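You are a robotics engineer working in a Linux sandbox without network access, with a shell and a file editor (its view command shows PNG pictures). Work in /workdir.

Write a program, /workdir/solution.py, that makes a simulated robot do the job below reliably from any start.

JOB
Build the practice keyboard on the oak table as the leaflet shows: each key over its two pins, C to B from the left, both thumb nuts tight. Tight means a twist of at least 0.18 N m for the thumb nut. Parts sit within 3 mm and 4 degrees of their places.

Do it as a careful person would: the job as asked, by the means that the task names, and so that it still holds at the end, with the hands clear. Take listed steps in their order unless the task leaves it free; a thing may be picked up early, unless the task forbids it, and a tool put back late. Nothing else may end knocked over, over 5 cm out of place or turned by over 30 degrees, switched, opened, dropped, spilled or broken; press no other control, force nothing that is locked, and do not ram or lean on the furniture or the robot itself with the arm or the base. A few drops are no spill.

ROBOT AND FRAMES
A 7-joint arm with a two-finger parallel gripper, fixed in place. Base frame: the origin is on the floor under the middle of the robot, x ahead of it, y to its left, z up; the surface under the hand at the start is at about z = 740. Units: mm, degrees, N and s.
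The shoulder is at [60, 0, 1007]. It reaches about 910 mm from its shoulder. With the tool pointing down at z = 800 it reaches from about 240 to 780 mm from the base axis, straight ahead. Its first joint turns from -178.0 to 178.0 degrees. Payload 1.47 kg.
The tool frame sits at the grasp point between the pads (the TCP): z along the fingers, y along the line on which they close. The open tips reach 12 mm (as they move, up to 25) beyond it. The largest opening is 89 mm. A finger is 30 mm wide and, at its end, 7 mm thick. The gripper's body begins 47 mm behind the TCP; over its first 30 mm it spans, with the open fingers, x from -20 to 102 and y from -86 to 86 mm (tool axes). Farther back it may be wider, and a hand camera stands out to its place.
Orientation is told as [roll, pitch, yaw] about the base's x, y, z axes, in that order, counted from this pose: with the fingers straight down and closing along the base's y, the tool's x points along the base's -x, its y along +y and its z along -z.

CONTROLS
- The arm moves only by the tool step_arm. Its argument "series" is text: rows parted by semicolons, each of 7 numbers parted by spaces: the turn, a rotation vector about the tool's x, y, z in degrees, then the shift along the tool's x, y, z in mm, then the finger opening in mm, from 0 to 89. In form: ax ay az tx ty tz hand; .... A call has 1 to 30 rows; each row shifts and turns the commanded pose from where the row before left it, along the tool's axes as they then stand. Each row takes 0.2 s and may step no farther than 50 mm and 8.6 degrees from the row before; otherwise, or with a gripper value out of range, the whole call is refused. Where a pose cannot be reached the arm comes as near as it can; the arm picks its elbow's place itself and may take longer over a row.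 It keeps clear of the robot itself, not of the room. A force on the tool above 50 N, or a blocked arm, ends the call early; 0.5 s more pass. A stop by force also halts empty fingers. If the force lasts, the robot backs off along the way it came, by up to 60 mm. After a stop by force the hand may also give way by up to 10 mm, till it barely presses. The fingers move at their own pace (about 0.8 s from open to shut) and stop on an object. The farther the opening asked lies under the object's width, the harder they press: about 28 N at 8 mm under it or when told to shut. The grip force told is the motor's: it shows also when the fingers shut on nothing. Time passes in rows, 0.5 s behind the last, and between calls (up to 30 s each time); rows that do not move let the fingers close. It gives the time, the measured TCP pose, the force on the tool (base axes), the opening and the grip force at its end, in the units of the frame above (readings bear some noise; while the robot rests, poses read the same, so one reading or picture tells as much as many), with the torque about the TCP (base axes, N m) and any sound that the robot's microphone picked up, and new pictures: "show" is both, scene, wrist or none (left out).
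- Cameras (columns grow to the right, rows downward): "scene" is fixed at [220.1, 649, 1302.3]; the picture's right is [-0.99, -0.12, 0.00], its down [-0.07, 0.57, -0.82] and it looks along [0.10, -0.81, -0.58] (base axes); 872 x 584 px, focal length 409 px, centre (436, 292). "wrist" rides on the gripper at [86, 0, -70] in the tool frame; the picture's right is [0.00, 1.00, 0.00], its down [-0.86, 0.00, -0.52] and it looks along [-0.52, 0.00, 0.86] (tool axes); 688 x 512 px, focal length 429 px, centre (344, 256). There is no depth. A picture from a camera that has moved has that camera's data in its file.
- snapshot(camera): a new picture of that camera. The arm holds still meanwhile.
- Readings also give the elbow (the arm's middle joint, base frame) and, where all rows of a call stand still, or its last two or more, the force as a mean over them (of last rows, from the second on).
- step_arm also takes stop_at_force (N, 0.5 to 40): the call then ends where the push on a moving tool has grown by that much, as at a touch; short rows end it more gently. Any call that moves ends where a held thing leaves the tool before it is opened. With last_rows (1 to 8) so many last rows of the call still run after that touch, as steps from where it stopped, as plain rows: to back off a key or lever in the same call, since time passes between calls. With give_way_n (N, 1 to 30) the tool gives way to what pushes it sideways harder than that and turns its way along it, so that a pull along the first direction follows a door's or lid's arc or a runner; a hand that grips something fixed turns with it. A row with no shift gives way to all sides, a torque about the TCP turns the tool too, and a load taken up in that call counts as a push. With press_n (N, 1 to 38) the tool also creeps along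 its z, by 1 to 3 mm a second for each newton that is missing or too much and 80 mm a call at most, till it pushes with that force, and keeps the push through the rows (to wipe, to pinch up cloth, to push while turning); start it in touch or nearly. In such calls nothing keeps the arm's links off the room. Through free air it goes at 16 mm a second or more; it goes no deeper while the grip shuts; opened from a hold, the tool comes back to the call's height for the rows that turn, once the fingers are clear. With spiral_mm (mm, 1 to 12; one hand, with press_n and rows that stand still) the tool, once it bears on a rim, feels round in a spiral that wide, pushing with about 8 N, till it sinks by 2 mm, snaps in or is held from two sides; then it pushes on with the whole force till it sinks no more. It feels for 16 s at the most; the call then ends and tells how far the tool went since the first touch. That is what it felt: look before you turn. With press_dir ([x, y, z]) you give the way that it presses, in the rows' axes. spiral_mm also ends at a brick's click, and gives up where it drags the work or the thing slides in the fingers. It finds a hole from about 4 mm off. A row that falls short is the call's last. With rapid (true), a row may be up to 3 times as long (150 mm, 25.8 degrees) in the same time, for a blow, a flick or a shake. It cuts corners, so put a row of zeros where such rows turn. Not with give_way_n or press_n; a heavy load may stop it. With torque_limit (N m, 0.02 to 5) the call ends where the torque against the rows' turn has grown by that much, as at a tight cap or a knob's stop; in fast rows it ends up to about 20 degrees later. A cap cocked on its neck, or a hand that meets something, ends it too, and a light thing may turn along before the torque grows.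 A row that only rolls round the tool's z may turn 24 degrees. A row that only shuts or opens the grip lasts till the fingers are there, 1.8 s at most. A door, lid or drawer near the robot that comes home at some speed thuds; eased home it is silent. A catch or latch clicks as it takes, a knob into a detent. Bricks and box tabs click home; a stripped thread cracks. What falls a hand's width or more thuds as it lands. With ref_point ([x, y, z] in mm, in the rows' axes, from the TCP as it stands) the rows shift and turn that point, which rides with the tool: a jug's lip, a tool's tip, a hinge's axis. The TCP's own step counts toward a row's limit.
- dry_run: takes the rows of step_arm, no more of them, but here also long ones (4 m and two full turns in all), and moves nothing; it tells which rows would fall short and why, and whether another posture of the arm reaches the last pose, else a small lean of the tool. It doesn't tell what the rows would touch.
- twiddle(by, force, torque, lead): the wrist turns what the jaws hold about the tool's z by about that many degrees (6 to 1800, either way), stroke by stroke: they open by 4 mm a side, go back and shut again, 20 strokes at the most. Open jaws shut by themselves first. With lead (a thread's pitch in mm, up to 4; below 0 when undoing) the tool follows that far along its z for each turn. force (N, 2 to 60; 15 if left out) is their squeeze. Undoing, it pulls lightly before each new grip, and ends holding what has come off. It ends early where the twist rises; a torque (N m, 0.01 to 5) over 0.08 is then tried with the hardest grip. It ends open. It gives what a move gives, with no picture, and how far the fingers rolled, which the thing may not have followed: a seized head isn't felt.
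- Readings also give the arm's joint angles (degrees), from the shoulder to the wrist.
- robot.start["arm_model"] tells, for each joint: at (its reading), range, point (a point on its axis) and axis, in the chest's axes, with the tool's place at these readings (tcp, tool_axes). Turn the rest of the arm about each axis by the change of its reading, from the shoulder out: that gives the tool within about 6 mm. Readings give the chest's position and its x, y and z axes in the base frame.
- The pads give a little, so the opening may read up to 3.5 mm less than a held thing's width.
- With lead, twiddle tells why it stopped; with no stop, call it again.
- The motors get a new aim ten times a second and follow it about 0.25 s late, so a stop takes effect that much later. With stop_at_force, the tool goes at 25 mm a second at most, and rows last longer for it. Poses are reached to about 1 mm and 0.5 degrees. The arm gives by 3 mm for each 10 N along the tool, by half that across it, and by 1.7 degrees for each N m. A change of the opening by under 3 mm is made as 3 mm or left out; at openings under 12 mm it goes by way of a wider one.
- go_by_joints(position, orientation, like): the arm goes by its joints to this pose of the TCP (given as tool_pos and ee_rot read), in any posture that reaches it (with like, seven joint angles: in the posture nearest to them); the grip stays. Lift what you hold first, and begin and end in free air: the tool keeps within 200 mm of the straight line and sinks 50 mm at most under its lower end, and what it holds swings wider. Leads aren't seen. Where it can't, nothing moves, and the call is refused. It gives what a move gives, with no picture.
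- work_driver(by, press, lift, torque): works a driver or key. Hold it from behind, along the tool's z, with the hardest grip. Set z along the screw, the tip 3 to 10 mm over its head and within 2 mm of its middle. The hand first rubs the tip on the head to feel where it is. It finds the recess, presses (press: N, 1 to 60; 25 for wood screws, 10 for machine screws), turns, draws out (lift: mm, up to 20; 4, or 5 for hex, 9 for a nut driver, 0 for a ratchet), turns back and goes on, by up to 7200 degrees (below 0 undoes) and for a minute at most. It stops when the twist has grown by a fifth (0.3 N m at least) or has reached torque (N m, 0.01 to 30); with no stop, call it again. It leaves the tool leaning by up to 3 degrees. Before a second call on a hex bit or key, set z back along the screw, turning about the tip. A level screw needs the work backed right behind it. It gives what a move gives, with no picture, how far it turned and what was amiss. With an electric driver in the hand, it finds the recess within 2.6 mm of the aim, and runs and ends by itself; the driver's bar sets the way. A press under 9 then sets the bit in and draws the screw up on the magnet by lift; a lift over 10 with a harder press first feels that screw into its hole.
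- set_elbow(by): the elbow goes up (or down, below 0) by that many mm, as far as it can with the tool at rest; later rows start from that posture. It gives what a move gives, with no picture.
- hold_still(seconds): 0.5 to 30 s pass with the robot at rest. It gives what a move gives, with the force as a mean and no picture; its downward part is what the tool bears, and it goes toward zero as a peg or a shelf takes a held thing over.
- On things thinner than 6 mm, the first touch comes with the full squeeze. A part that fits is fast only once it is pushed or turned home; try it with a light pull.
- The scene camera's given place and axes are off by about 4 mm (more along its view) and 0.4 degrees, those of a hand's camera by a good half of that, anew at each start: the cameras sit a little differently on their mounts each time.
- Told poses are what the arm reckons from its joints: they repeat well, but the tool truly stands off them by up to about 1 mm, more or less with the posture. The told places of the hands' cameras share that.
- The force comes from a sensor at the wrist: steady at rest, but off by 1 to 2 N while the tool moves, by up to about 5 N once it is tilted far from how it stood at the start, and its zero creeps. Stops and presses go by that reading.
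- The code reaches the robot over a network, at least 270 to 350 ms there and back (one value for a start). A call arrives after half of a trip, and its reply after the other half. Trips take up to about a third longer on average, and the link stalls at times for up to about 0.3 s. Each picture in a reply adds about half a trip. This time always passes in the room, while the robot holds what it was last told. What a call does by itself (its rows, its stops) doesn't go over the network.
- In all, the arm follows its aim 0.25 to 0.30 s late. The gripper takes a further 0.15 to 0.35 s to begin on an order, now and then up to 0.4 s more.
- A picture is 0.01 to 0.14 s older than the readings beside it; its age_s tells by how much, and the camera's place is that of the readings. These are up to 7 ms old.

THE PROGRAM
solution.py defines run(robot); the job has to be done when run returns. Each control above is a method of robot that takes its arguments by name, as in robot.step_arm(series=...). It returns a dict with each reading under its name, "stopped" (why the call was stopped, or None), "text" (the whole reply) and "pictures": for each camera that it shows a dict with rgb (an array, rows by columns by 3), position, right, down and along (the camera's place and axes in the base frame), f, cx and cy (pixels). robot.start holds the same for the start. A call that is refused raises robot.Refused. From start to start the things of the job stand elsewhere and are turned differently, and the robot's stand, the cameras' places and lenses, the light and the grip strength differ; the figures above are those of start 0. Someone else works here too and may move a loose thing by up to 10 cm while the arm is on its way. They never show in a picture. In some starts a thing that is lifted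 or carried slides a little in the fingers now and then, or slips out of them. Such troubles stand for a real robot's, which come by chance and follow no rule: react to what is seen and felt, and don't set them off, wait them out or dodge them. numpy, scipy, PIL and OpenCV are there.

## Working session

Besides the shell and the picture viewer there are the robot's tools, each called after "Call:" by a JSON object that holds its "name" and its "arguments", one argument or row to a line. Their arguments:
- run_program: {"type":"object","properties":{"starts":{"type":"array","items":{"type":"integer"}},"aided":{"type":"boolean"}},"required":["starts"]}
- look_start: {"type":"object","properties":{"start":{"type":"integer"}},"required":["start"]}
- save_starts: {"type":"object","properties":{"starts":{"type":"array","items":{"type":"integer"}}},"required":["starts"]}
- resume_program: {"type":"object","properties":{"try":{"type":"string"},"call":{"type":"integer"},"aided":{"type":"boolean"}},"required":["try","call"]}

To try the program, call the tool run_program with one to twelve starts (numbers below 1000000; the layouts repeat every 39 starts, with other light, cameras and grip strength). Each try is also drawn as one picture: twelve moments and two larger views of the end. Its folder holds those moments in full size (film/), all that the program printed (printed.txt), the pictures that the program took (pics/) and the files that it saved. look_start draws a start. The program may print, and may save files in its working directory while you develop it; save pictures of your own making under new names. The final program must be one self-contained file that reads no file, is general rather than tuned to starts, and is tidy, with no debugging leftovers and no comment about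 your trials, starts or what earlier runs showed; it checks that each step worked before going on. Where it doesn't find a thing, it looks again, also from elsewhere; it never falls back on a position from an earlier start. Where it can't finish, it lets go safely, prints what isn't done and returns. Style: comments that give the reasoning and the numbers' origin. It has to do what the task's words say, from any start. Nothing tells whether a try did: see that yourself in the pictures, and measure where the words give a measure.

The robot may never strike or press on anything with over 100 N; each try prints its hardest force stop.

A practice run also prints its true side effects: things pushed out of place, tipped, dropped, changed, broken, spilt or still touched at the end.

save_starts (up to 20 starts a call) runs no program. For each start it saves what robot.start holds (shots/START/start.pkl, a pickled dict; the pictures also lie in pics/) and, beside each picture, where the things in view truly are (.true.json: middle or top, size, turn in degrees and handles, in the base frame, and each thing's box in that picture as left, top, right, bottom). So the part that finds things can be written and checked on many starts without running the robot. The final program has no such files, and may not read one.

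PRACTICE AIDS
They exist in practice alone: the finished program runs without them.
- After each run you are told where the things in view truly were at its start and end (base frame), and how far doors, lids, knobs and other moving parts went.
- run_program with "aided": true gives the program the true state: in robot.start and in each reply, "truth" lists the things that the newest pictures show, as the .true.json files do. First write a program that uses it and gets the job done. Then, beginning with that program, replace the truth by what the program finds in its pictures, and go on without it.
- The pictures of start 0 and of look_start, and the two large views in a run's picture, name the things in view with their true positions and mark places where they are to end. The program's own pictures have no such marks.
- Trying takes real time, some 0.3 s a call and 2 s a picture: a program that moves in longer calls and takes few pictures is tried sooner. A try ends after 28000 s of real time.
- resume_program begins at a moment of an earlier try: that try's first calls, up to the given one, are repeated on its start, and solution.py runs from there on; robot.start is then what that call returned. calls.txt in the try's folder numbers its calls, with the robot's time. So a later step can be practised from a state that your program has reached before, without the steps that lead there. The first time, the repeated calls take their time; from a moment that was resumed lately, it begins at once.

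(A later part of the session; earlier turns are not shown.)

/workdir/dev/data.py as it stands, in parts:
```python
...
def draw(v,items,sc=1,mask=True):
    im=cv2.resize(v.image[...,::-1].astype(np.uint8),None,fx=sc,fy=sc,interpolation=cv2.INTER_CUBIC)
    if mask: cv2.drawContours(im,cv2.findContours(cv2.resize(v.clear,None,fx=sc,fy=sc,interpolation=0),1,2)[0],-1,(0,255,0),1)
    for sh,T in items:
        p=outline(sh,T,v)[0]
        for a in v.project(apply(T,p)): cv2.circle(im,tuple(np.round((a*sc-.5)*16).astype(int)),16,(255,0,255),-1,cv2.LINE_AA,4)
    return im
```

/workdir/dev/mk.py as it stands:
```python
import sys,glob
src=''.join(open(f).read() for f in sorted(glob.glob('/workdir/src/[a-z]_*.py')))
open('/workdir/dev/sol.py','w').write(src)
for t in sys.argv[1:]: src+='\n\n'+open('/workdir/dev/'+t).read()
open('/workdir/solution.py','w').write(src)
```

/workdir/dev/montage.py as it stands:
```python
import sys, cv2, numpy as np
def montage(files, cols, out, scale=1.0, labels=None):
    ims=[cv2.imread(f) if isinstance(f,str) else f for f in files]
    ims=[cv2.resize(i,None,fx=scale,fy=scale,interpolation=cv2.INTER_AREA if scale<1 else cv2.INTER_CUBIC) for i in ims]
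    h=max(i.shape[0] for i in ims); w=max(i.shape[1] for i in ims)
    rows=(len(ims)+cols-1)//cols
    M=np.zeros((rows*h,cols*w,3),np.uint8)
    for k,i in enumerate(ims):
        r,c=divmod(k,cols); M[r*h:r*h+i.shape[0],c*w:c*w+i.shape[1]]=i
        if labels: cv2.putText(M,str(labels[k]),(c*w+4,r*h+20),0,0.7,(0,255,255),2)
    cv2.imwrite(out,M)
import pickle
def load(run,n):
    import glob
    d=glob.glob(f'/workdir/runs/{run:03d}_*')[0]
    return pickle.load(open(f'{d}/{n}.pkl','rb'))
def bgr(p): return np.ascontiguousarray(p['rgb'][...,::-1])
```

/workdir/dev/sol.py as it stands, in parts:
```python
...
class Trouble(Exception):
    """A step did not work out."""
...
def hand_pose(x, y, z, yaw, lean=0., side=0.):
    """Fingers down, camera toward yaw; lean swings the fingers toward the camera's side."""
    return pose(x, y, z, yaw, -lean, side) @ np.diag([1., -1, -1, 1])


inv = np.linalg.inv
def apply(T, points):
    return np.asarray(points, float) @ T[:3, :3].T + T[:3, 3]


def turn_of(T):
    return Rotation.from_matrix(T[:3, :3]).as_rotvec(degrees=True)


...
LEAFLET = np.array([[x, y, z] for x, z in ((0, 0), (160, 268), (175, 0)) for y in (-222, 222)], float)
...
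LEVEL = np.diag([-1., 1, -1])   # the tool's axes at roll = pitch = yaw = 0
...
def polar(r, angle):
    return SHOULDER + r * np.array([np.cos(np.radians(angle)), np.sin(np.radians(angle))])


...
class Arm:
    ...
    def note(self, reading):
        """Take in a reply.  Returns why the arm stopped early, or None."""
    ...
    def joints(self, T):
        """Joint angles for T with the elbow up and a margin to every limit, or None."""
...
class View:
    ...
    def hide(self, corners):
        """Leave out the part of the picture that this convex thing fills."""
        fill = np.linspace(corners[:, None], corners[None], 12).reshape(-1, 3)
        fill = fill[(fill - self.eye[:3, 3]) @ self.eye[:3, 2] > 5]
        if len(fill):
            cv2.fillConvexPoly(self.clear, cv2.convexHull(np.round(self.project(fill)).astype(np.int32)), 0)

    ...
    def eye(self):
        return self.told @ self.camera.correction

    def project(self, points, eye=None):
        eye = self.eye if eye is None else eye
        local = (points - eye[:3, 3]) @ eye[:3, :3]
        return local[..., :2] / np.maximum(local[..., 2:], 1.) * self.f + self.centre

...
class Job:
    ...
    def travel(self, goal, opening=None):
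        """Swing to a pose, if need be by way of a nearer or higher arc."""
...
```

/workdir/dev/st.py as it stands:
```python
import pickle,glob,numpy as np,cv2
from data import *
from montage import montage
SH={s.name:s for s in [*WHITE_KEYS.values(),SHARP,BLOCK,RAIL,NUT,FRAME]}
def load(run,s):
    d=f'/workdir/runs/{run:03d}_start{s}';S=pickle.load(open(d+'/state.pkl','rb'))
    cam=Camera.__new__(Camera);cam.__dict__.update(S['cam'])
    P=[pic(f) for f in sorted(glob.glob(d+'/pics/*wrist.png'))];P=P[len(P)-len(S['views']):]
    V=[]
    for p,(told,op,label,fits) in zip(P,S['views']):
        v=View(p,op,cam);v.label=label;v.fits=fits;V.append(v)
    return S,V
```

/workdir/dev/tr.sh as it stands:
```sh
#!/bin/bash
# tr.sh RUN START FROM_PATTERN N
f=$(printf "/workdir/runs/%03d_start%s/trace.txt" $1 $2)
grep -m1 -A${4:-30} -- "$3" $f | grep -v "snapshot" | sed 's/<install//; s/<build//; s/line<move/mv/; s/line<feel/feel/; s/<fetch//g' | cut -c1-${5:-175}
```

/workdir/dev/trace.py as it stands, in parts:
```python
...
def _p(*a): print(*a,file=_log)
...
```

```bash
cd /workdir/dev; grep -v "mv<\|line<move\|snapshot" ../runs/018_start7/trace.txt | cut -c1-330
```

```text
#284 t521  travel<take<fetch (10.90 -318.12 141.18 | -93.12 0.50 0.10) F -1.1 0.9 0.0 M -0.14 -0.16 -0.02 w 49.7 0.1 q -3 41 22 74 -15 67 67
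   fit end block take<fetch (13.15 -280.86 0.68 | -93.34 0.00 -0.00) moved [-0.22  0.1   0.  ] [-0.    0.   -0.05] [[174, 156], [24, 24], [24, 22]]
#288 t528  line<feel<take (11.54 -317.63 45.88 | -93.12 -0.00 -0.10) F -0.6 0.8 0.2 M -0.12 -0.08 -0.02 w 34.3 0.0 q -2 48 19 79 -17 55 69
#289 t530  grip<take<fetch (11.47 -317.70 46.28 | -93.12 -0.00 -0.10) F -0.8 0.5 0.9 M -0.06 -0.04 0.04 w 28.1 28.2 q -2 48 19 79 -17 55 69
#292 t537  travel (22.55 98.15 141.88 | -12.02 0.10 -0.10) F -0.6 1.0 -1.0 M -0.11 -0.13 -0.02 w 28.1 27.9 q 10 29 47 103 -25 59 34
   fit end block measure<come_over (-12.32 106.32 97.02 | -12.00 -0.07 0.05) moved [ 0.38 -0.07  0.22] [ 0.08 -0.08  0.07] [[101, 76], [24, 23], [24, 22]]
#298 t547  line<feel (23.47 98.22 109.48 | 0.08 0.20 -0.10) F -0.8 0.3 0.6 M -0.1 -0.11 -0.02 w 28.1 28.5 q 10 33 47 104 -28 55 25 stopped in row 16: the force on the tool changed by as much as was asked; the commanded pose now lies on the r
#299 t556   (21.98 98.43 72.68 | 0.08 -1.20 -0.60) F -1.3 0.4 0.3 M -0.08 -0.19 -0.03 w 28.1 27.8 q 12 35 43 107 -32 49 27 the tool went since the first touch: [-1.2, -0.8, -36.6] stopped in row 2: it sank and bears again, or is held from two sides; the commanded pose is now the measured o
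stopped in row 2: it sank and bears again, or is held from two sides; the commanded pose is now the measured one
   fit end block measure<come_over (-13.84 105.92 95.23 | -12.04 -0.44 0.35) moved [ 0.01  0.05 -0.03] [ 0.07 -0.01 -0.02] [[101, 78], [24, 23], [24, 22]]
#306 t568  line<feel (21.49 97.65 109.78 | -0.02 -0.30 -0.10) F -1.0 0.6 0.8 M -0.13 -0.13 -0.03 w 28.1 27.5 q 11 31 45 105 -27 54 24 stopped in row 16: the force on the tool changed by as much as was asked; the commanded pose now lies on the r
#307 t576   (22.33 98.22 72.68 | -0.12 -1.10 -1.10) F -1.3 0.8 0.4 M -0.12 -0.21 -0.03 w 28.1 27.8 q 14 34 41 107 -31 49 27 the tool went since the first touch: [0.2, 0.7, -37.1] stopped in row 2: it sank and bears again, or is held from two sides; the commanded pose is now the measured o
stopped in row 2: it sank and bears again, or is held from two sides; the commanded pose is now the measured one
   fit end block measure<come_over (-9.28 106.40 95.21 | -12.04 -0.57 0.20) moved [0.02 0.03 0.01] [ 0.03 -0.02 -0.02] [[101, 76], [24, 23], [24, 22]]
#314 t586  line<feel (25.80 99.14 120.48 | 0.08 0.20 -0.30) F -0.8 1.0 0.7 M -0.12 -0.14 -0.02 w 28.1 27.7 q 13 30 44 103 -25 56 23 stopped in row 5: the force on the tool changed by as much as was asked; the commanded pose now lies on the ro
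#315 t592   (23.32 97.23 109.18 | 0.08 0.60 -0.30) F -0.8 0.5 0.1 M -0.09 -0.15 -0.02 w 28.1 27.9 q 13 31 43 104 -26 55 23 the tool went since the first touch: [-0.3, -2.9, -11.2] stopped in row 2: it sank and bears again, or is held from two sides; the commanded pose is now the measured o
stopped in row 2: it sank and bears again, or is held from two sides; the commanded pose is now the measured one
#316 t602   (23.04 98.22 72.58 | -0.42 0.00 -0.70) F -1.0 0.1 0.9 M -0.11 -0.15 -0.01 w 28.1 28.2 q 16 34 40 106 -29 50 26 the tool went since the first touch: [-1.2, 0.1, -36.7] stopped in row 2: it sank and bears again, or is held from two sides; the commanded pose is now the measured o
stopped in row 2: it sank and bears again, or is held from two sides; the commanded pose is now the measured one
   fit end block measure<come_over (-13.21 105.44 95.44 | -11.97 -0.43 -0.31) moved [-0.01 -0.01  0.03] [-0.01 -0.   -0.01] [[101, 76], [24, 24], [24, 22]]
cpu 0.545406484
```

```bash
cd /workdir/dev; grep -A75 -m1 "== left thumb nut" ../runs/017_start72/trace.txt | grep "fit\|TROUBLE\|twiddle\|parts\|==" | cut -c1-260; ./tr.sh 17 53 "== A sharp" 10 200 | grep -v "mv<";  grep -B8 -A6 "A key is not in" ../runs/017_start75/trace.txt | cut -c1-180 | grep -v "snap\|line<move"; grep -B7 -A6 "no D key lies" ../runs/017_start56/trace.txt | cut -c1-180| grep "parts\|put_down"
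```

```text
== left thumb nut at call 474
   fit thumb nut take<shift<fetch (70.73 -364.97 0.17 | -44.73 -0.00 0.00) moved [0.65 0.2  0.  ] [0.   0.   0.24] [[48, 45], [24, 24]]
   parts 2 thu(626,167,0)1.00 thu(628,-80,0)0.91
   fit thumb nut take<fetch<install (-232.09 -421.55 0.17 | -44.89 -0.00 0.00) moved [0.63 0.42 0.  ] [-0.   -0.    0.09] [[48, 47], [24, 24]]
   fit thumb nut measure<come_over<start_nut (-12.65 98.27 96.93 | -5.82 -0.30 0.27) moved [1.6  0.27 0.61] [ 0.04 -0.72  0.  ] [[44, 44], [24, 24]]
#507 t975 twiddle tighten<install<build (-14.17 96.79 97.37 | 175.43 -0.10 -0.80) F 0.0 1.0 0.0 M -0.15 0.01 0.02 w 38.4 0.0 q 81 31 -35 102 23 53 175 fingers rolled: 1090.0 strokes: 7
   fit thumb nut tighten<install<build (-14.15 97.39 66.44 | -44.97 -0.00 0.00) moved [ 0.3  -0.35 -2.46] [ 0.  0. -0.] [[48, 36], [24, 21]]
#510 t1039 twiddle tighten<install<build (-14.17 96.79 92.67 | 174.63 0.10 0.10) F 0.3 0.4 0.1 M -0.07 0.06 0.01 w 38.4 0.2 q 84 33 -38 102 25 53 175 fingers rolled: 900.0 strokes: 6
   fit thumb nut tighten<install<build (-14.16 97.38 63.98 | -44.97 -0.00 0.00) moved [ 0.3  -0.36 -0.22] [0. 0. 0.] [[48, 25], [24, 11]]
   !! TROUBLE the thumb nut is no longer on its stud tighten<install<build
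   parts 0
== left thumb nut at call 517
   fit thumb nut take<fetch<install (-59.74 -245.53 0.17 | -44.97 -0.00 0.00) moved [0. 0. 0.] [-0.  0. -0.] [[0, 0], [0, 0]]
   !! TROUBLE the thumb nut is not where it was take<fetch<install
   parts 0
== right thumb nut at call 525
   fit thumb nut take<fetch<install (-59.74 -245.53 0.17 | -44.97 -0.00 0.00) moved [0. 0. 0.] [-0.  0. -0.] [[0, 0], [0, 0]]
   !! TROUBLE the thumb nut is not where it was take<fetch<install
   parts 0
== A sharp at call 263
#264 t515  travel<take (-13.54 -206.98 129.46 | -89.22 0.10 -0.20) F -0.3 -0.1 -0.3 M 0.0 -0.05 0.01 w 49.9 0.2 q 52 24 -31 105 15 54 58
   fit sharp take (-13.17 -232.98 0.56 | -89.09 -0.00 0.00) moved [-0.09 -0.04  0.  ] [ 0.   -0.    0.03] [[55, 55], [66, 51], [14, 14], [20, 20]]
#268 t521  feel<take (-12.97 -206.55 50.56 | -89.12 0.10 -0.10) F -0.3 0.6 0.4 M -0.03 -0.04 0.01 w 20.0 0.0 q 51 32 -29 108 21 45 53 stopped in row 9: the force on the tool changed by as much as was 
   !! TROUBLE the fingers met something at the sharp take
#269 t523  grip<let_go<recover (-13.11 -206.84 50.56 | -89.12 0.10 -0.10) F 0.0 0.0 -0.5 M -0.02 0.0 0.0 w 27.9 0.1 q 51 32 -29 108 21 45 53
#270 t526  line<let_go<recover (-13.68 -206.13 136.46 | -89.12 0.10 -0.10) F -0.1 -0.1 -0.2 M -0.01 -0.02 -0.01 w 27.9 0.0 q 53 23 -32 105 15 55 58
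#271 t529  travel<overlook<look_at (-57.11 -281.41 321.16 | -29.32 -31.10 -0.00) F -0.4 0.2 -0.3 M -0.04 -0.06 -0.02 w 88.9 0.3 q 55 -11 -37 123 -12 35 8
   parts 2 D k(356,746,135)0.91 A k(226,671,133)0.81
#146 t282  travel<take<fetch (14.49 290.31 129.08 | 88.36 -0.10 0.20) F 0.2 0.0 0.0 M 0.0 0.03 0.02 w 50.0 0.1 q 57 57 38 53 -32 77 -44
   fit A key take<fetch<install (14.89 317.10 0.58 | 88.52 0.00 -0.00) moved [ 0.36 -0.44  0.  ] [ 0.   -0.    0.11] [[100, 100], [63, 62], [14, 14], [20, 20]]
#150 t289  line<feel<take (13.64 290.88 32.68 | 88.26 -0.10 0.20) F 0.2 -0.1 0.1 M 0.02 0.02 0.02 w 20.1 0.2 q 56 64 37 59 -36 67 -42
#151 t290  grip<take<fetch (13.78 291.02 32.88 | 88.26 -0.10 0.20) F 0.3 -0.1 0.1 M 0.02 0.04 0.01 w 0.0 23.0 q 56 64 37 59 -36 67 -42
   !! TROUBLE the A key is not in the fingers take<fetch<install
#152 t292  grip<let_go<recover (13.78 291.02 32.88 | 88.26 -0.10 0.20) F 0.1 -0.1 0.0 M 0.01 0.01 0.01 w 8.2 0.1 q 56 64 37 59 -36 67 -42
#153 t295  line<let_go<recover (14.13 290.67 136.68 | 88.36 -0.20 0.20) F 0.1 -0.2 -0.5 M 0.0 0.03 0.02 w 8.2 0.1 q 57 57 39 52 -33 78 -44
#154 t298  travel<overlook<look_at (35.21 183.67 326.98 | 21.76 -31.20 -0.00) F -0.1 -0.1 0.2 M 0.03 0.02 0.02 w 88.7 0.0 q 30 17 41 95 -18 41 11
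#156 t301  travel<overlook<look_at (-70.81 361.43 326.98 | 39.66 -30.90 -0.00) F 0.0 -0.1 -0.1 M 0.05 0.03 0.03 w 88.7 0.0 q 44 19 47 94 -21 42 13
#175 t337  grip<put_down<shift (7.83 289.53 38.43 | 87.32 -0.30 -15.00) F -0.1 0.6 -0.3 M -0.07 -0.02 -0.02 w 20.8 0.1 q 52 54 27 76 -41 45 -37
#176 t339  line<move<put_down (-16.92 290.51 130.63 | 87.32 -0.00 -14.90) F -0.5 0.2 -0.5 M -0.02 -0.08 -0.02 w 20.8 0.1 q 50 42 32 82 -37 52 -38
   parts 1 D k(297,671,132)0.94
```

```bash
cd /workdir/dev; grep -A22 "== A key" ../runs/017_start75/trace.txt | grep "parts\|fit\|==" | cut -c1-170;  grep -A55 -m1 "== D key" ../runs/017_start56/trace.txt | grep "parts\|fit\|==" | cut -c1-170; grep -A60 -m1 "== A sharp" ../runs/017_start53/trace.txt | grep "parts\|fit\|==" | cut -c1-170; cat > v1.py <<'E'
from st import *
def dd(v): return draw(v,[(SH[n],T) for n,T in v.fits[-1:]])
S,V=load(17,72)
t=[i for i,v in enumerate(V) if v.label=='tighten']
ims=[dd(V[t[-1]]),dd(V[t[-1]+3])]
S,V=load(17,53)
t=[i for i,v in enumerate(V) if v.label=='take' and v.fits[0][0]=='sharp']
ims.append(dd(V[t[4]]))
S,V=load(17,45)
ims+=[dd(V[k]) for k in (4,-11,-6)]
montage(ims,3,'/workdir/view/a.png',.8)
E
python v1.py
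```

```text
== A key at call 130
   fit A key take<shift<fetch (101.77 318.54 0.58 | 82.47 0.00 -0.00) moved [-0.19  0.3   0.  ] [-0.    0.    0.03] [[126, 126], [50, 47], [14, 14], [18, 18]]
   parts 2 D k(356,746,135)0.91 A k(226,671,133)0.81
   fit A key take<fetch<install (14.89 317.10 0.58 | 88.52 0.00 -0.00) moved [ 0.36 -0.44  0.  ] [ 0.   -0.    0.11] [[100, 100], [63, 62], [14, 14], [20, 20]]
== A key at call 157
   fit A key take<shift<fetch (97.79 331.40 0.58 | 80.37 0.00 -0.00) moved [0.18 0.02 0.  ] [ 0.    0.   -0.04] [[126, 126], [50, 47], [14, 14], [18, 18]]
   parts 2 D k(356,746,135)0.93 A k(227,670,134)0.74
   fit A key take<fetch<install (14.62 316.19 0.58 | 88.73 0.00 -0.00) moved [ 0.07 -0.49 -0.  ] [ 0.   -0.    0.12] [[100, 100], [63, 63], [14, 14], [20, 20]]
== D key at call 165
   fit D key take<shift<fetch (142.59 331.10 0.83 | 94.69 -0.00 -0.00) moved [ 0.16  0.14 -0.  ] [-0.   -0.    0.16] [[106, 97], [54, 52], [14, 14], [20, 20]]
   parts 1 D k(297,671,132)0.94
   parts 1 D k(298,671,132)0.90
== D key at call 186
   fit D key take<shift<fetch (15.66 318.36 0.83 | 87.17 -0.00 -0.00) moved [ 0.28 -0.01  0.  ] [-0.    0.   -0.01] [[104, 104], [63, 62], [14, 14], [20, 20]]
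   parts 1 D k(294,668,132)0.92
   fit D key take<fetch<install (11.43 318.81 0.83 | 87.29 -0.00 -0.00) moved [ 0.5  -0.37 -0.  ] [ 0.   -0.   -0.02] [[102, 102], [63, 61], [14, 14], [20, 20]]
== A sharp at call 263
   fit sharp take<fetch<install (-13.17 -232.98 0.56 | -89.09 -0.00 0.00) moved [-0.09 -0.04  0.  ] [ 0.   -0.    0.03] [[55, 55], [66, 51], [14, 14], [20, 20]]
   parts 5 end(741,266,123)0.94 end(635,206,-45)0.94 sha(582,208,-44)0.88 thu(649,40,0)0.96 thu(611,-0,-0)0.92
== A sharp at call 274
   fit sharp take<fetch<install (-13.31 -233.05 0.56 | -88.98 -0.00 -0.00) moved [0.22 0.04 0.  ] [-0.   -0.   -0.04] [[56, 56], [66, 48], [14, 14], [20, 20]]
   parts 5 end(741,266,123)0.96 end(635,207,-45)0.95 sha(582,208,-44)0.81 thu(649,40,0)0.98 thu(611,-0,0)0.94
== A sharp at call 285
   fit sharp take<fetch<install (-13.17 -233.21 0.56 | -89.00 -0.00 -0.00) moved [0.38 0.13 0.  ] [ 0.   -0.   -0.05] [[56, 56], [66, 52], [14, 14], [20, 20]]
   parts 5 end(636,206,-45)0.97 end(741,266,123)0.95 sha(582,208,-44)0.81 thu(611,-0,0)0.96 thu(649,40,0)0.96
== A sharp at call 296
   fit sharp take<fetch<install (-12.99 -233.01 0.56 | -88.99 -0.00 -0.00) moved [0.16 0.41 0.  ] [-0. -0.  0.] [[56, 56], [66, 51], [14, 14], [20, 20]]
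   fit sharp measure<come_over<set_in (0.71 -67.37 96.00 | -12.19 -0.21 -0.07) moved [1.21 0.28 0.22] [-0.09 -0.32 -0.07] [[88, 78], [54, 38], [28, 28], [38, 25]]
```

View /workdir/view/a.png

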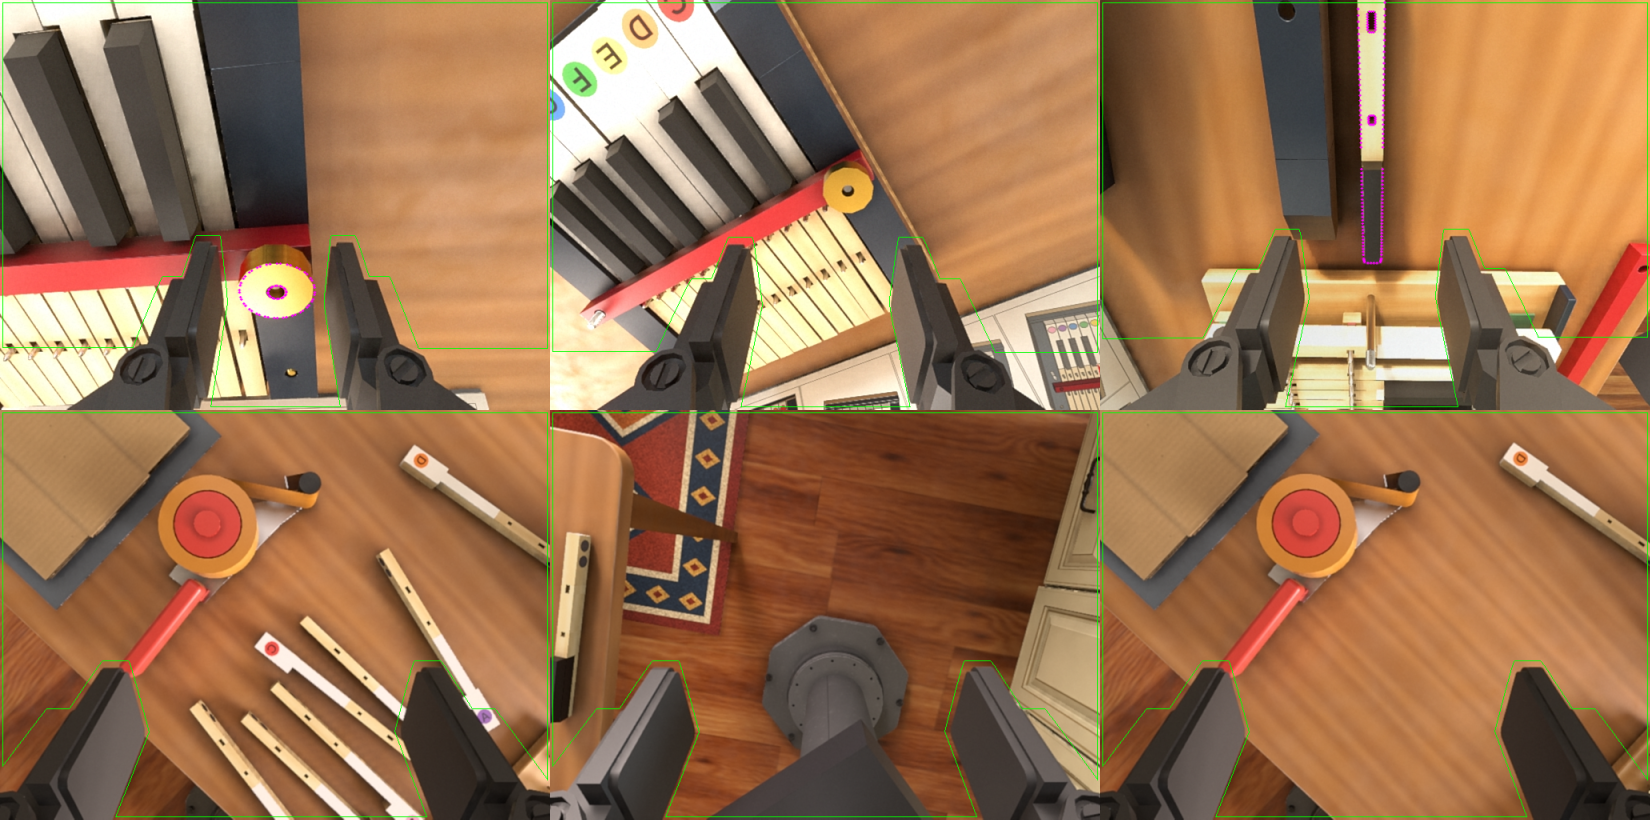

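```bash
cd /workdir/dev; ./tr.sh 17 72 "== left thumb nut at call 517" 9 200; cat > v1.py <<'E'
from st import *
def dd(v): return draw(v,[(SH[n],T) for n,T in v.fits[-1:]])
S,V=load(17,72)
t=[i for i,v in enumerate(V) if v.label=='take']
v=V[t[-1]];v.hide(apply(S['leaflet'],LEAFLET));print(v.project(apply(v.fits[0][1],[0,0,14])), S['loose'])
ims=[dd(v),dd(V[t[-1]-1])]
montage(ims,3,'/workdir/view/a.png',.7)
E
python v1.py
```

```text
== left thumb nut at call 517
#518 t1049  travel<take (-14.73 84.21 163.07 | 148.93 -4.20 0.20) F 0.0 0.4 0.2 M -0.06 0.0 0.02 w 50.0 0.0 q 99 86 -108 88 86 113 175 out of reach, approached as far as the arm can: row 1 (row 1: joi
   fit thumb nut take (-59.74 -245.53 0.17 | -44.97 -0.00 0.00) moved [0. 0. 0.] [-0.  0. -0.] [[0, 0], [0, 0]]
   !! TROUBLE the thumb nut is not where it was take
#520 t1051  grip<let_go<recover (-14.73 84.21 163.07 | 148.93 -4.20 0.20) F -0.1 0.8 0.5 M -0.11 0.0 0.03 w 58.0 0.1 q 99 86 -108 88 86 113 175
#521 t1052  line<let_go<recover (-14.73 84.21 163.07 | 148.93 -4.20 0.20) F -0.1 0.4 0.3 M -0.06 -0.01 0.02 w 58.0 0.0 q 99 86 -108 88 86 113 175
#522 t1054  travel<overlook<look_at (-14.73 84.21 163.07 | 148.93 -4.20 0.20) F 0.1 0.4 0.3 M -0.06 0.02 0.03 w 88.7 0.0 q 99 86 -108 88 86 113 175 out of reach, approached as far as the arm can: row 
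#524 t1055  travel<overlook<look_at (-14.73 84.21 163.07 | 148.93 -4.20 0.20) F 0.2 0.5 0.2 M -0.07 0.04 0.02 w 88.7 0.0 q 99 86 -108 88 86 113 175 out of reach, approached as far as the arm can: row 
[-95.3175101  380.86254925] [('thumb nut', array([[ 1.00000000e+00, -1.41249946e-06, -1.20605286e-10,
         6.26004783e+02],
       [ 1.41249946e-06,  1.00000000e+00,  1.67333189e-09,
         1.67115119e+02],
       [ 1.20602922e-10, -1.67333206e-09,  1.00000000e+00,
         7.40000000e+02],
       [ 0.00000000e+00,  0.00000000e+00,  0.00000000e+00,
         1.00000000e+00]]))]
```

View /workdir/view/a.png

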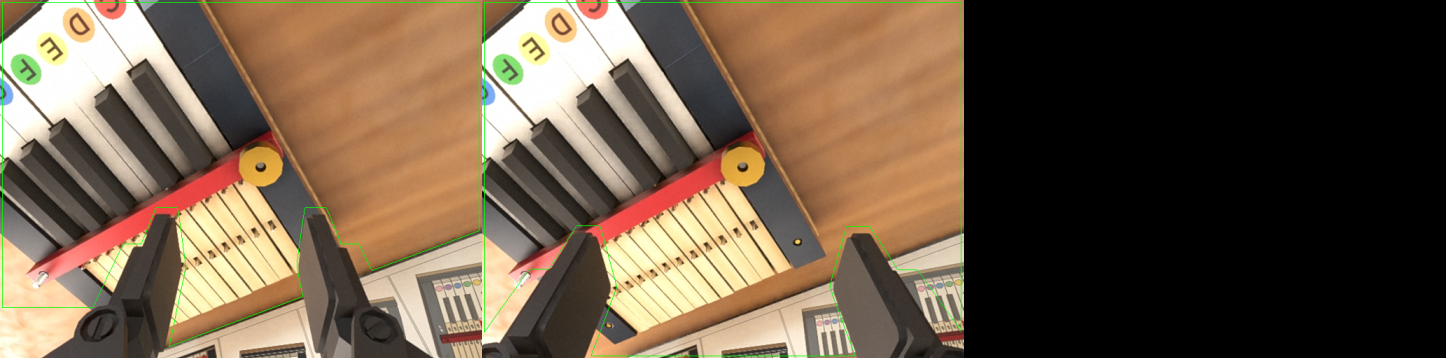

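```bash
cd /workdir/dev; grep -h "twiddle" ../runs/017*/trace.txt | sed 's/.*| \([^)]*\)) F.* q [-0-9 ]*//' | sed 's/[0-9.]\+/N/g' | sort | uniq -c; grep -h "twiddle" ../runs/017_start{75,53}/trace.txt | cut -c1-70,125-260; grep -h "out of reach\|short" ../runs/017*/trace.txt | grep -v "q 99 86" | cut -c1-250 | head; grep -h "grip<take" ../runs/017_start*/trace.txt | awk '{for(i=1;i<=NF;i++) if($i=="w") print int($(i+2))}' | sort -n | uniq -c | tr '\n' ' '; grep -B1 -A1 REFUSED ../runs/017_start2/trace.txt | cut -c1-200; tail -5 ../runs/017_start2/trace.txt | cut -c1-200
```

```text
     27 fingers rolled: N strokes: N
     12 fingers rolled: N strokes: N stopped: the twist at the wrist rose to the torque asked for
#436 t886 twiddle tighten<install<build (-13.64 97.57 95.88 | -134.44 0.1 q 61 30 0 98 0 51 149 fingers rolled: 1050.0 strokes: 7
#439 t950 twiddle tighten<install<build (-14.00 97.22 92.58 | -174.64 0.0 q 88 35 -33 97 23 53 175 fingers rolled: 940.0 strokes: 6
#442 t995 twiddle tighten<install<build (-13.57 97.22 92.48 | -25.74 00 q 60 30 0 97 0 51 41 fingers rolled: 203.0 strokes: 5 stopped: the twist at the wrist rose to the torque asked for
#463 t1096 twiddle tighten<install<build (-14.41 -98.22 96.48 | 165.56.1 q 73 32 -37 103 23 52 175 fingers rolled: 1090.0 strokes: 7
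#466 t1161 twiddle tighten<install<build (-14.27 -98.22 92.28 | 165.26 q 74 33 -38 102 25 52 174 fingers rolled: 900.0 strokes: 6
#469 t1200 twiddle tighten<install<build (-14.34 -98.29 89.18 | -25.341 q 42 27 0 103 0 49 21 fingers rolled: 233.0 strokes: 4 stopped: the twist at the wrist rose to the torque asked for
#491 t998 twiddle tighten<install<build (-13.68 97.29 98.26 | -148.12 0.0 q 57 19 0 113 1 46 159 fingers rolled: 1060.0 strokes: 7
#494 t1064 twiddle tighten<install<build (-14.67 97.01 90.36 | -148.22 0.0 q 58 20 -1 114 1 44 158 fingers rolled: 900.0 strokes: 6
#497 t1102 twiddle tighten<install<build (-14.45 97.22 91.46 | -17.62  0.0 q 39 21 18 114 -9 45 36 fingers rolled: 204.0 strokes: 4 stopped: the twist at the wrist rose to the torque asked for
#546 t1245 twiddle tighten<install<build (-14.51 -98.57 97.36 | -169.8 0.1 q 43 19 -8 115 3 46 157 fingers rolled: 1060.0 strokes: 7
#549 t1311 twiddle tighten<install<build (-14.16 -98.36 92.36 | -170.2 0.1 q 43 19 -8 115 4 45 157 fingers rolled: 900.0 strokes: 6
#552 t1349 twiddle tighten<install<build (-14.65 -98.29 89.66 | 7.88 0.0 q 18 21 18 114 -9 45 -10 fingers rolled: 230.0 strokes: 4 stopped: the twist at the wrist rose to the torque asked for
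#1 t3  travel<overlook<survey (403.80 36.40 1044.50 | -100.00 -8.90 0.20) F 0.2 0.1 -0.1 M -0.02 0.03 0.0 w 88.7 0.0 q 143 -100 -31 115 -68 156 -175 out of reach, approached as far as the arm can: row 13 (row 13: the arm would meet the robot's body; 
#3 t5  travel<overlook<look_round (-258.35 -231.51 304.60 | -145.12 -9.00 0.20) F 0.3 -0.1 0.1 M 0.01 0.05 0.0 w 88.7 0.0 q 143 -100 -31 115 -68 156 -175 out of reach, approached as far as the arm can: row 1 (row 1: the arm would meet the robot's bod
#5 t6  travel<overlook<look_round (-258.35 -231.51 304.60 | -145.12 -9.00 0.20) F 0.2 -0.2 -0.3 M 0.01 0.03 0.0 w 88.7 0.0 q 143 -100 -31 115 -68 156 -175 out of reach, approached as far as the arm can: row 1 (row 1: the arm would meet the robot's bo
#7 t8  travel<overlook<look_round (-258.35 -231.51 304.60 | -145.12 -9.00 0.20) F 0.0 0.2 0.0 M -0.03 0.01 0.0 w 88.7 0.0 q 143 -100 -31 115 -68 156 -175 out of reach, approached as far as the arm can: row 1 (row 1: the arm would meet the robot's bod
#9 t10  travel<overlook<look_round (-258.35 -231.51 304.60 | -145.12 -9.00 0.20) F 0.2 0.1 -0.2 M -0.02 0.04 0.0 w 88.7 0.0 q 143 -100 -31 115 -68 156 -175 out of reach, approached as far as the arm can: row 1 (row 1: the arm would meet the robot's b
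#211 t382  travel<overlook<look_round (-427.63 317.47 268.27 | 72.85 -22.30 -0.20) F 0.1 -0.7 -0.7 M 0.12 0.03 -0.01 w 88.8 0.1 q -15 56 143 151 -42 61 34 out of reach, approached as far as the arm can: row 12 (row 12: the arm would meet the robot's 
     13 21       7 22       1 23      75 27      66 28 #9 t10  travel<overlook<look_round (-258.35 -231.51 304.60 | -145.12 -9.00 0.20) F 0.2 0.1 -0.2 M -0.02 0.04 0.0 w 88.7 0.0 q 143 -100 -31 115 -68 156 -175 out of reach, approached as far as the arm c
#10 step_arm travel<overlook<look_round REFUSED row 1 steps farther than a row can; nothing moved
cpu 0.537617411
#7 t8  travel<overlook<look_round (-258.35 -231.51 304.60 | -145.12 -9.00 0.20) F 0.0 0.2 0.0 M -0.03 0.01 0.0 w 88.7 0.0 q 143 -100 -31 115 -68 156 -175 out of reach, approached as far as the arm can
#8 snapshot look<overlook<look_round view 3
#9 t10  travel<overlook<look_round (-258.35 -231.51 304.60 | -145.12 -9.00 0.20) F 0.2 0.1 -0.2 M -0.02 0.04 0.0 w 88.7 0.0 q 143 -100 -31 115 -68 156 -175 out of reach, approached as far as the arm c
#10 step_arm travel<overlook<look_round REFUSED row 1 steps farther than a row can; nothing moved
cpu 0.537617411
```

```bash
cd /workdir/dev; python - <<'E'
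import pickle,numpy as np
for s in range(39):
    st=pickle.load(open(f'/workdir/shots/{s}/start.pkl','rb'))
    print(s,np.round(st['joint angles']).astype(int).tolist(),np.round(st['tool_pos']).astype(int).tolist(),round(st['ee_rot'][2]),end=' | ' if s%2==0 else '\n')
print(st['arm_model']['range'])
E
grep -h "travel" ../runs/017_start45/trace.txt | sed -n '18,60p' | sed 's/F.* q / q /' | cut -c1-130
```

```text
0 [-55, -6, -1, 113, 0, 72, 124] [309, -374, 1027] 0 | 1 [50, -18, -12, 118, -4, 80, -140] [372, 228, 1072] 0
2 [75, -54, -47, 125, -36, 97, -142] [391, -2, 1064] 0 | 3 [91, -31, -61, 107, -26, 89, -146] [474, 82, 1089] 0
4 [93, -43, -62, 120, -37, 85, -137] [457, 72, 1025] 0 | 5 [40, 2, 2, 98, 0, 81, -138] [423, 326, 1072] 0
6 [32, 2, 5, 110, 0, 68, -144] [450, 287, 995] 0 | 7 [42, -13, -3, 116, -1, 77, -141] [384, 258, 1054] 0
8 [58, -24, -22, 121, -9, 82, -141] [374, 183, 1076] 0 | 9 [87, -2, 2, 115, 0, 67, -91] [69, 464, 991] 0
10 [47, -14, -13, 114, -3, 79, -144] [405, 223, 1066] 0 | 11 [73, 2, 0, 101, 0, 76, -107] [204, 471, 1046] 0
12 [-50, -7, -1, 110, 0, 77, 129] [337, -344, 1057] 0 | 13 [59, -32, -24, 135, -13, 75, -138] [348, 160, 1019] 0
14 [73, -31, -40, 127, -20, 79, -139] [398, 137, 1036] 0 | 15 [34, -4, 0, 107, 0, 77, -146] [440, 256, 1056] 0
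16 [59, -28, 0, 127, 0, 81, -121] [232, 288, 1065] 0 | 17 [84, -45, -52, 123, -34, 88, -137] [419, 71, 1045] 0
18 [74, -25, -38, 119, -15, 81, -139] [400, 176, 1067] 0 | 19 [80, -44, -54, 119, -34, 91, -145] [439, 19, 1060] 0
20 [89, -45, -65, 124, -40, 81, -140] [460, 44, 990] 0 | 21 [-100, -43, 61, 116, 37, 89, 131] [448, -116, 1045] 0
22 [87, -42, -54, 123, -33, 86, -135] [423, 91, 1038] 0 | 23 [71, -36, -34, 122, -19, 89, -138] [371, 125, 1091] 0
24 [-38, -14, 6, 113, 1, 81, 148] [411, -210, 1078] 0 | 25 [-98, -44, 61, 116, 37, 89, 133] [452, -99, 1046] 0
26 [79, -50, -50, 127, -36, 90, -138] [405, 38, 1040] 0 | 27 [67, -37, -30, 124, -18, 90, -138] [356, 124, 1092] 0
28 [-38, -13, 10, 124, 2, 69, 151] [424, -185, 1007] 0 | 29 [94, -40, -64, 125, -36, 78, -135] [453, 98, 990] 0
30 [-47, 2, 0, 108, 0, 69, 133] [392, -357, 1002] 0 | 31 [-55, 0, 0, 103, 0, 77, 125] [338, -393, 1049] 0
32 [94, -35, -62, 124, -31, 77, -135] [444, 127, 1000] 0 | 33 [90, -35, -69, 110, -32, 85, -151] [502, 15, 1044] 0
34 [26, -2, 0, 116, 0, 66, -153] [473, 210, 988] 0 | 35 [-48, -9, -2, 122, 0, 66, 130] [336, -328, 991] 0
36 [93, -42, -60, 118, -36, 87, -138] [456, 76, 1037] 0 | 37 [45, -18, 2, 126, 0, 72, -133] [322, 282, 1023] 0
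38 [59, -15, -24, 118, -6, 76, -143] [408, 218, 1046] 0 | [[-175.0, 175.0], [-116.0, 118.0], [-175.0, 175.0], [-3.0, 181.0], [-175.0, 175.0], [-95.0, 178.0], [-175.0, 175.0]]
#57 t111  travel<install<build (-25.32 19.51 129.87 | -11.75 -0.10 -0.20)  q 19 15 30 117 -10 49 22
#69 t131  travel<take<fetch (-9.18 301.14 129.37 | 90.25 0.10 -0.00)  q 41 41 46 88 -32 64 -40
#77 t146  travel<install<build (-25.27 5.16 129.67 | -11.65 -0.00 -0.10)  q 18 15 30 117 -9 49 20
#89 t168  travel<take<fetch (-143.13 271.27 129.67 | 89.95 0.10 -0.10)  q 26 15 56 122 -17 49 -40
#97 t184  travel<install<build (-26.49 -21.93 129.87 | -11.85 0.10 0.00)  q 16 14 29 117 -9 49 17
#109 t203  travel<take<fetch (84.22 291.79 129.97 | 74.95 0.10 0.10)  q 52 56 38 56 -32 76 -35
#117 t219  travel<install<build (-25.24 -48.94 129.07 | -11.95 -0.00 0.00)  q 13 15 28 117 -9 49 14
#129 t238  travel<take<fetch (-91.58 271.58 129.17 | 90.25 0.10 -0.00)  q 30 25 52 112 -24 54 -39
#137 t254  travel<install<build (-26.89 -75.03 129.67 | -11.95 -0.20 -0.20)  q 12 15 27 117 -9 49 11
#151 t274  travel<overlook<look_at (-49.51 -149.61 307.07 | -16.05 -30.90 -0.10)  q 3 -18 24 133 14 33 -10
#153 t277  travel<overlook<look_at (-29.86 5.65 306.87 | 1.95 -30.90 -0.40)  q 14 -19 31 132 17 33 -12
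#155 t283  travel<overlook<look_round (-150.82 -544.94 328.37 | -54.65 -31.00 -0.10)  q -16 12 7 97 -2 39 1
#157 t286  travel<overlook<look_round (55.15 -304.70 327.17 | -26.55 -31.00 -0.30)  q 1 12 18 97 -7 39 4
#159 t291  travel<overlook<look_round (124.29 3.68 325.17 | 1.55 -30.90 -0.50)  q 16 14 33 97 -13 39 8
#161 t294  travel<overlook<look_round (39.55 307.11 326.87 | 29.45 -30.90 -0.10)  q 35 16 44 97 -17 40 11
#163 t299  travel<overlook<look_round (-291.37 226.71 266.87 | 45.55 -22.20 -0.10)  q 54 -53 29 154 33 56 -27
#165 t302  travel<overlook<look_round (-204.95 82.67 267.57 | 16.65 -22.00 0.10)  q 34 -49 22 154 26 53 -21
#167 t304  travel<overlook<look_round (-199.93 -86.13 268.27 | -12.55 -21.90 -0.20)  q 14 -47 15 154 17 50 -13
#169 t307  travel<overlook<look_round (-277.13 -236.39 268.07 | -41.45 -21.90 -0.20)  q -5 -46 7 155 8 49 -6
#171 t310  travel<overlook<look_round (-417.08 -330.03 267.57 | -70.75 -22.40 0.00)  q -21 -46 -3 155 -4 48 3
#175 t317  travel<overlook<look_at (-472.15 -320.72 263.97 | -79.55 -21.90 0.10)  q -20 -53 -12 158 -14 52 11
#177 t320  travel<overlook<look_at (-379.07 -287.57 264.57 | -61.65 -21.80 0.00)  q -8 -52 -7 158 -8 52 7
#179 t326  travel<overlook<look_round (-33.99 -438.33 327.67 | -40.55 -31.00 0.00)  q 6 12 -2 97 1 39 0
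#181 t329  travel<overlook<look_round (107.68 -155.33 327.07 | -12.65 -31.00 -0.30)  q 23 12 10 98 -4 39 2
#183 t333  travel<overlook<look_round (99.46 160.33 326.47 | 15.15 -31.20 0.00)  q 39 12 23 98 -8 38 5
#185 t337  travel<overlook<look_round (-53.89 435.67 327.57 | 43.15 -31.10 0.20)  q 56 14 36 97 -13 39 8
#187 t341  travel<overlook<look_round (-357.23 277.53 267.37 | 59.45 -22.10 -0.20)  q 75 -50 24 154 27 53 -21
#189 t344  travel<overlook<look_round (-237.91 157.72 266.97 | 30.55 -22.20 -0.10)  q 55 -48 17 155 19 50 -15
#191 t347  travel<overlook<look_round (-191.73 -5.03 267.57 | 1.55 -21.80 -0.10)  q 35 -46 9 155 10 49 -8
#193 t350  travel<overlook<look_round (-230.05 -167.91 267.87 | -27.55 -22.00 0.20)  q 15 -46 2 155 2 48 -2
#195 t353  travel<overlook<look_round (-343.51 -293.61 267.57 | -56.45 -22.10 0.00)  q -5 -46 -5 155 -6 48 4
#199 t359  travel<overlook<look_at (-398.88 -297.74 264.47 | -65.55 -22.30 0.10)  q -12 -53 -7 159 -8 51 6
#201 t362  travel<overlook<look_at (-317.23 -243.50 264.37 | -47.35 -22.00 -0.20)  q 0 -52 -2 159 -3 51 2
#203 t366  travel<overlook<look_round (55.08 -304.91 327.17 | -26.55 -30.90 0.00)  q 13 12 5 97 -1 39 1
#205 t370  travel<overlook<look_round (123.72 4.25 327.07 | 1.65 -30.80 -0.10)  q 29 12 18 97 -6 39 4
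#207 t374  travel<overlook<look_round (40.47 307.74 326.47 | 29.55 -31.00 -0.20)  q 46 13 30 97 -11 39 7
#209 t377  travel<overlook<look_round (-177.48 536.82 327.17 | 57.45 -30.90 -0.30)  q 64 15 42 97 -17 40 10
#211 t382  travel<overlook<look_round (-427.63 317.47 268.27 | 72.85 -22.30 -0.20)  q -15 56 143 151 -42 61 34 out of reach, appro
#213 t385  travel<overlook<look_round (-289.26 223.73 268.37 | 44.15 -22.20 0.30)  q -36 63 140 151 -49 68 39
#215 t388  travel<overlook<look_round (-205.09 76.87 267.97 | 14.95 -22.20 0.10)  q -57 70 137 151 -55 76 45
#217 t390  travel<overlook<look_round (-202.27 -91.99 267.37 | -13.95 -22.10 0.20)  q -78 76 135 150 -60 83 49
#219 t393  travel<overlook<look_round (-281.45 -240.13 266.27 | -42.65 -21.90 0.00)  q -100 83 134 149 -65 92 52
#223 t400  travel<overlook<look_at (-335.41 -257.13 263.67 | -51.75 -22.00 0.20)  q -109 88 137 152 -63 96 54
```

```bash
cd /workdir/dev; cat > x2.py <<'E'
def _survey(self):
    arm=self.arm
    def go(T):
        q=arm.joints(T);R=T[:3,:3]@LEVEL
        try: arm.note(self.robot.go_by_joints(position=T[:3,3].tolist(),orientation=Rotation.from_matrix(R).as_euler('xyz',degrees=True).tolist(),like=q.tolist()))
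        except self.robot.Refused as e: return
        _p('    asked',q.round(),'miss',(arm.at-T)[:3,3].round(2),turn_of(inv(T)@arm.at).round(2));arm.aim=T
    def H(r,b,z,w,lean=0): return hand_pose(*polar(r,b),z,b+w,lean)
    go(H(330,15,1050,0,22))
    go(H(600,15,1100,0,31))
    go(H(600,80,1100,0,31))
    go(H(320,100,1000,0,22))
    go(H(320,-20,1000,0,22))
    go(H(500,45,900,160))
    go(H(500,45,900,-160))
    go(H(650,75,870,60))
    go(H(480,45,870,0))
    self.travel(H(600,0,870,-80))
    self.travel(H(480,45,870,0))
    self.travel(H(650,75,870,60))
    go(arm.aim)
    self.travel(H(400,0,870,-80))
    arm.note(self.robot.set_elbow(by=200))
    self.travel(H(650,75,870,60))
    arm.note(self.robot.set_elbow(by=200))
    self.frame=np.eye(4);self.leaflet=np.eye(4)
    raise Trouble('done')
Job.survey=_survey
E
python mk.py x2.py trace.py
```

```text
(no output)
```

Call:
{"name": "run_program", "arguments": {
  "starts": [2]
}}

```text
start 2: the program ran to its end; ended at 69 s after 19 calls; force stops 0; side effects: none; picture: runs/019_start2/film.png
truly, at the start (base frame, mm): red dot key middle [189.0, 546.0, 749.0], turned 42.0 degrees; orange dot key middle [398.0, 609.0, 749.0], turned 46.0 degrees; yellow dot key middle [99.0, 444.0, 749.0], turned 44.0 degrees; green dot key middle [202.0, 617.0, 749.0], turned 51.0 degrees; blue dot key middle [139.0, 469.0, 749.0], turned 45.0 degrees; purple dot key middle [277.0, 657.0, 749.0], turned 40.0 degrees; pink dot key middle [163.0, 509.0, 749.0], turned 45.0 degrees; sharp key middle [451.0, 63.0, 755.0], turned -134.0 degrees; sharp key middle [480.0, 99.0, 755.0], turned -131.0 degrees; sharp key middle [522.0, 133.0, 755.0], turned -140.0 degrees; sharp key middle [544.0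, 169.0, 755.0], turned -135.0 degrees; sharp key middle [590.0, 183.0, 755.0], turned -140.0 degrees; end block middle [630.0, 222.0, 756.0], turned -132.0 degrees; end block middle [715.0, 247.0, 756.0], turned 40.0 degrees; key rail middle [295.0, 237.0, 747.0], turned -41.0 degrees; thumb nut middle [576.0, -27.0, 747.0], turned -107.0 degrees
truly, at the end (base frame, mm): red dot key middle [189.0, 546.0, 749.0], turned 42.0 degrees; orange dot key middle [398.0, 609.0, 749.0], turned 46.0 degrees; yellow dot key middle [99.0, 444.0, 749.0], turned 44.0 degrees; green dot key middle [202.0, 617.0, 749.0], turned 51.0 degrees; blue dot key middle [139.0, 469.0, 749.0], turned 45.0 degrees; purple dot key middle [277.0, 657.0, 749.0], turned 40.0 degrees; pink dot key middle [163.0, 509.0, 749.0], turned 45.0 degrees; sharp key middle [522.0, 133.0, 755.0], turned -140.0 degrees; sharp key middle [544.0, 169.0, 755.0], turned -135.0 degrees; sharp key middle [590.0, 183.0, 755.0], turned -140.0 degrees; end block middle [630.0, 222.0, 756.0], turned -132.0 degrees; end block middle [715.0, 247.0, 756.0], turned 40.0 degrees; key rail middle [295.0, 237.0, 747.0], turned -41.0 degrees; thumb nut middle [691.0, 74.0, 747.0], turned 153.0 degrees; red tape gun middle [-6.0, 754.0, 769.0], turned 50.0 degrees; key frame middle [408.0, 366.0, 777.0], turned -45.0 degrees
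done
```

```bash
cd /workdir/dev; sed 's/F.* q / q /' ../runs/019_start2/trace.txt | cut -c1-250
```

```text
#1 t4 go_by_joints go (378.60 85.50 1050.20 | 15.10 -21.90 -0.10)  q 15 -48 0 149 0 56 0
    asked [ 15. -48.   0. 150.   0.  57.  -0.] miss [-0.16  0.09  0.2 ] [-0.06 -0.1  -0.09]
#2 t6 go_by_joints go (639.40 156.30 1099.90 | 15.10 -31.10 0.10)  q 14 1 0 106 0 41 0
    asked [ 15.   1.   0. 106.   0.  42.  -0.] miss [-0.16  1.01 -0.1 ] [ 0.15  0.1  -0.09]
#3 t10 go_by_joints go (166.00 590.30 1100.10 | 79.90 -30.80 0.00)  q 45 1 34 105 -1 42 0
    asked [ 80.   1.   0. 106.  -0.  42.  -0.] miss [ 1.81 -0.58  0.1 ] [-0.05 -0.2   0.09]
#4 t12 go_by_joints go (4.90 315.50 1000.00 | 100.00 -21.90 0.20)  q 98 -50 1 158 2 49 -1
    asked [100. -50.   0. 159.   0.  50.  -0.] miss [0.47 0.36 0.  ] [ 0.2 -0.1  0. ]
#5 t16 go_by_joints go (360.40 -109.30 1000.60 | -20.10 -21.80 -0.00)  q -19 -50 0 158 0 50 0
    asked [-20. -50.   0. 159.   0.  50.  -0.] miss [-0.3   0.15  0.6 ] [-0.04 -0.2   0.09]
#6 t20 go_by_joints go (413.30 354.20 900.30 | -155.00 -0.10 0.20)  q 41 10 4 116 -1 54 -159
    asked [  45.   10.    0.  116.   -0.   54. -160.] miss [-0.25  0.65  0.3 ] [ 0.2  0.1 -0. ]
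#7 t28 go_by_joints go (413.70 353.40 900.30 | -114.90 0.00 0.20)  q 45 9 0 116 0 53 160
    asked [ 45.  10.   0. 116.  -0.  54. 160.] miss [ 0.15 -0.15  0.3 ] [ 0.2 -0.  -0.1]
#8 t33 go_by_joints go (228.50 628.20 870.10 | 135.00 0.10 0.00)  q 74 41 1 74 -1 64 -59
    asked [ 75.  41.   0.  75.  -0.  64. -60.] miss [0.27 0.35 0.1 ] [-0.  -0.1 -0. ]
#9 t35 go_by_joints go (399.10 339.20 870.50 | 45.00 -0.30 0.20)  q 45 8 0 123 0 47 0
    asked [ 45.   9.   0. 123.  -0.  48.  -0.] miss [-0.31 -0.21  0.5 ] [ 0.2  0.3 -0. ]
#10 t40  travel (660.20 -0.10 869.70 | -80.10 0.20 -0.00)  q 21 33 -26 91 16 59 69
#11 t44  travel (399.10 340.10 870.50 | 44.90 0.00 -0.10)  q 41 9 3 122 0 48 0
#12 t48  travel (227.60 628.10 870.50 | 135.10 0.10 0.10)  q 61 42 20 74 -15 66 -52
#13 t50 go_by_joints go (228.80 628.30 870.60 | 134.90 0.00 0.00)  q 74 41 1 74 0 64 -59
    asked [ 75.  41.   0.  75.  -0.  65. -60.] miss [0.7 0.4 0.5] [ 0.  -0.   0.1]
#14 t56  travel (468.50 17.90 870.30 | -72.80 0.10 -0.10)  q 47 -4 -44 137 -4 45 78
#15 t58  travel (460.40 0.80 870.60 | -79.70 0.00 -0.20)  q 50 -7 -49 139 -8 45 86
#16 t59 set_elbow  (460.50 1.00 870.50 | -79.70 0.00 -0.20)  q 50 -7 -49 139 -8 45 86 out of reach, approached as far as the arm can: row 1
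#17 t66  travel (250.80 612.40 870.50 | 128.10 0.10 0.00)  q 73 38 -1 77 0 63 -55
#18 t67  travel (227.90 627.80 870.10 | 135.10 0.10 0.00)  q 74 40 0 74 0 64 -59
#19 t68 set_elbow  (228.10 627.70 870.00 | 135.10 0.10 0.00)  q 74 40 0 74 0 64 -59 out of reach, approached as far as the arm can: row 1
   !! TROUBLE done 
cpu 0.322603688
```

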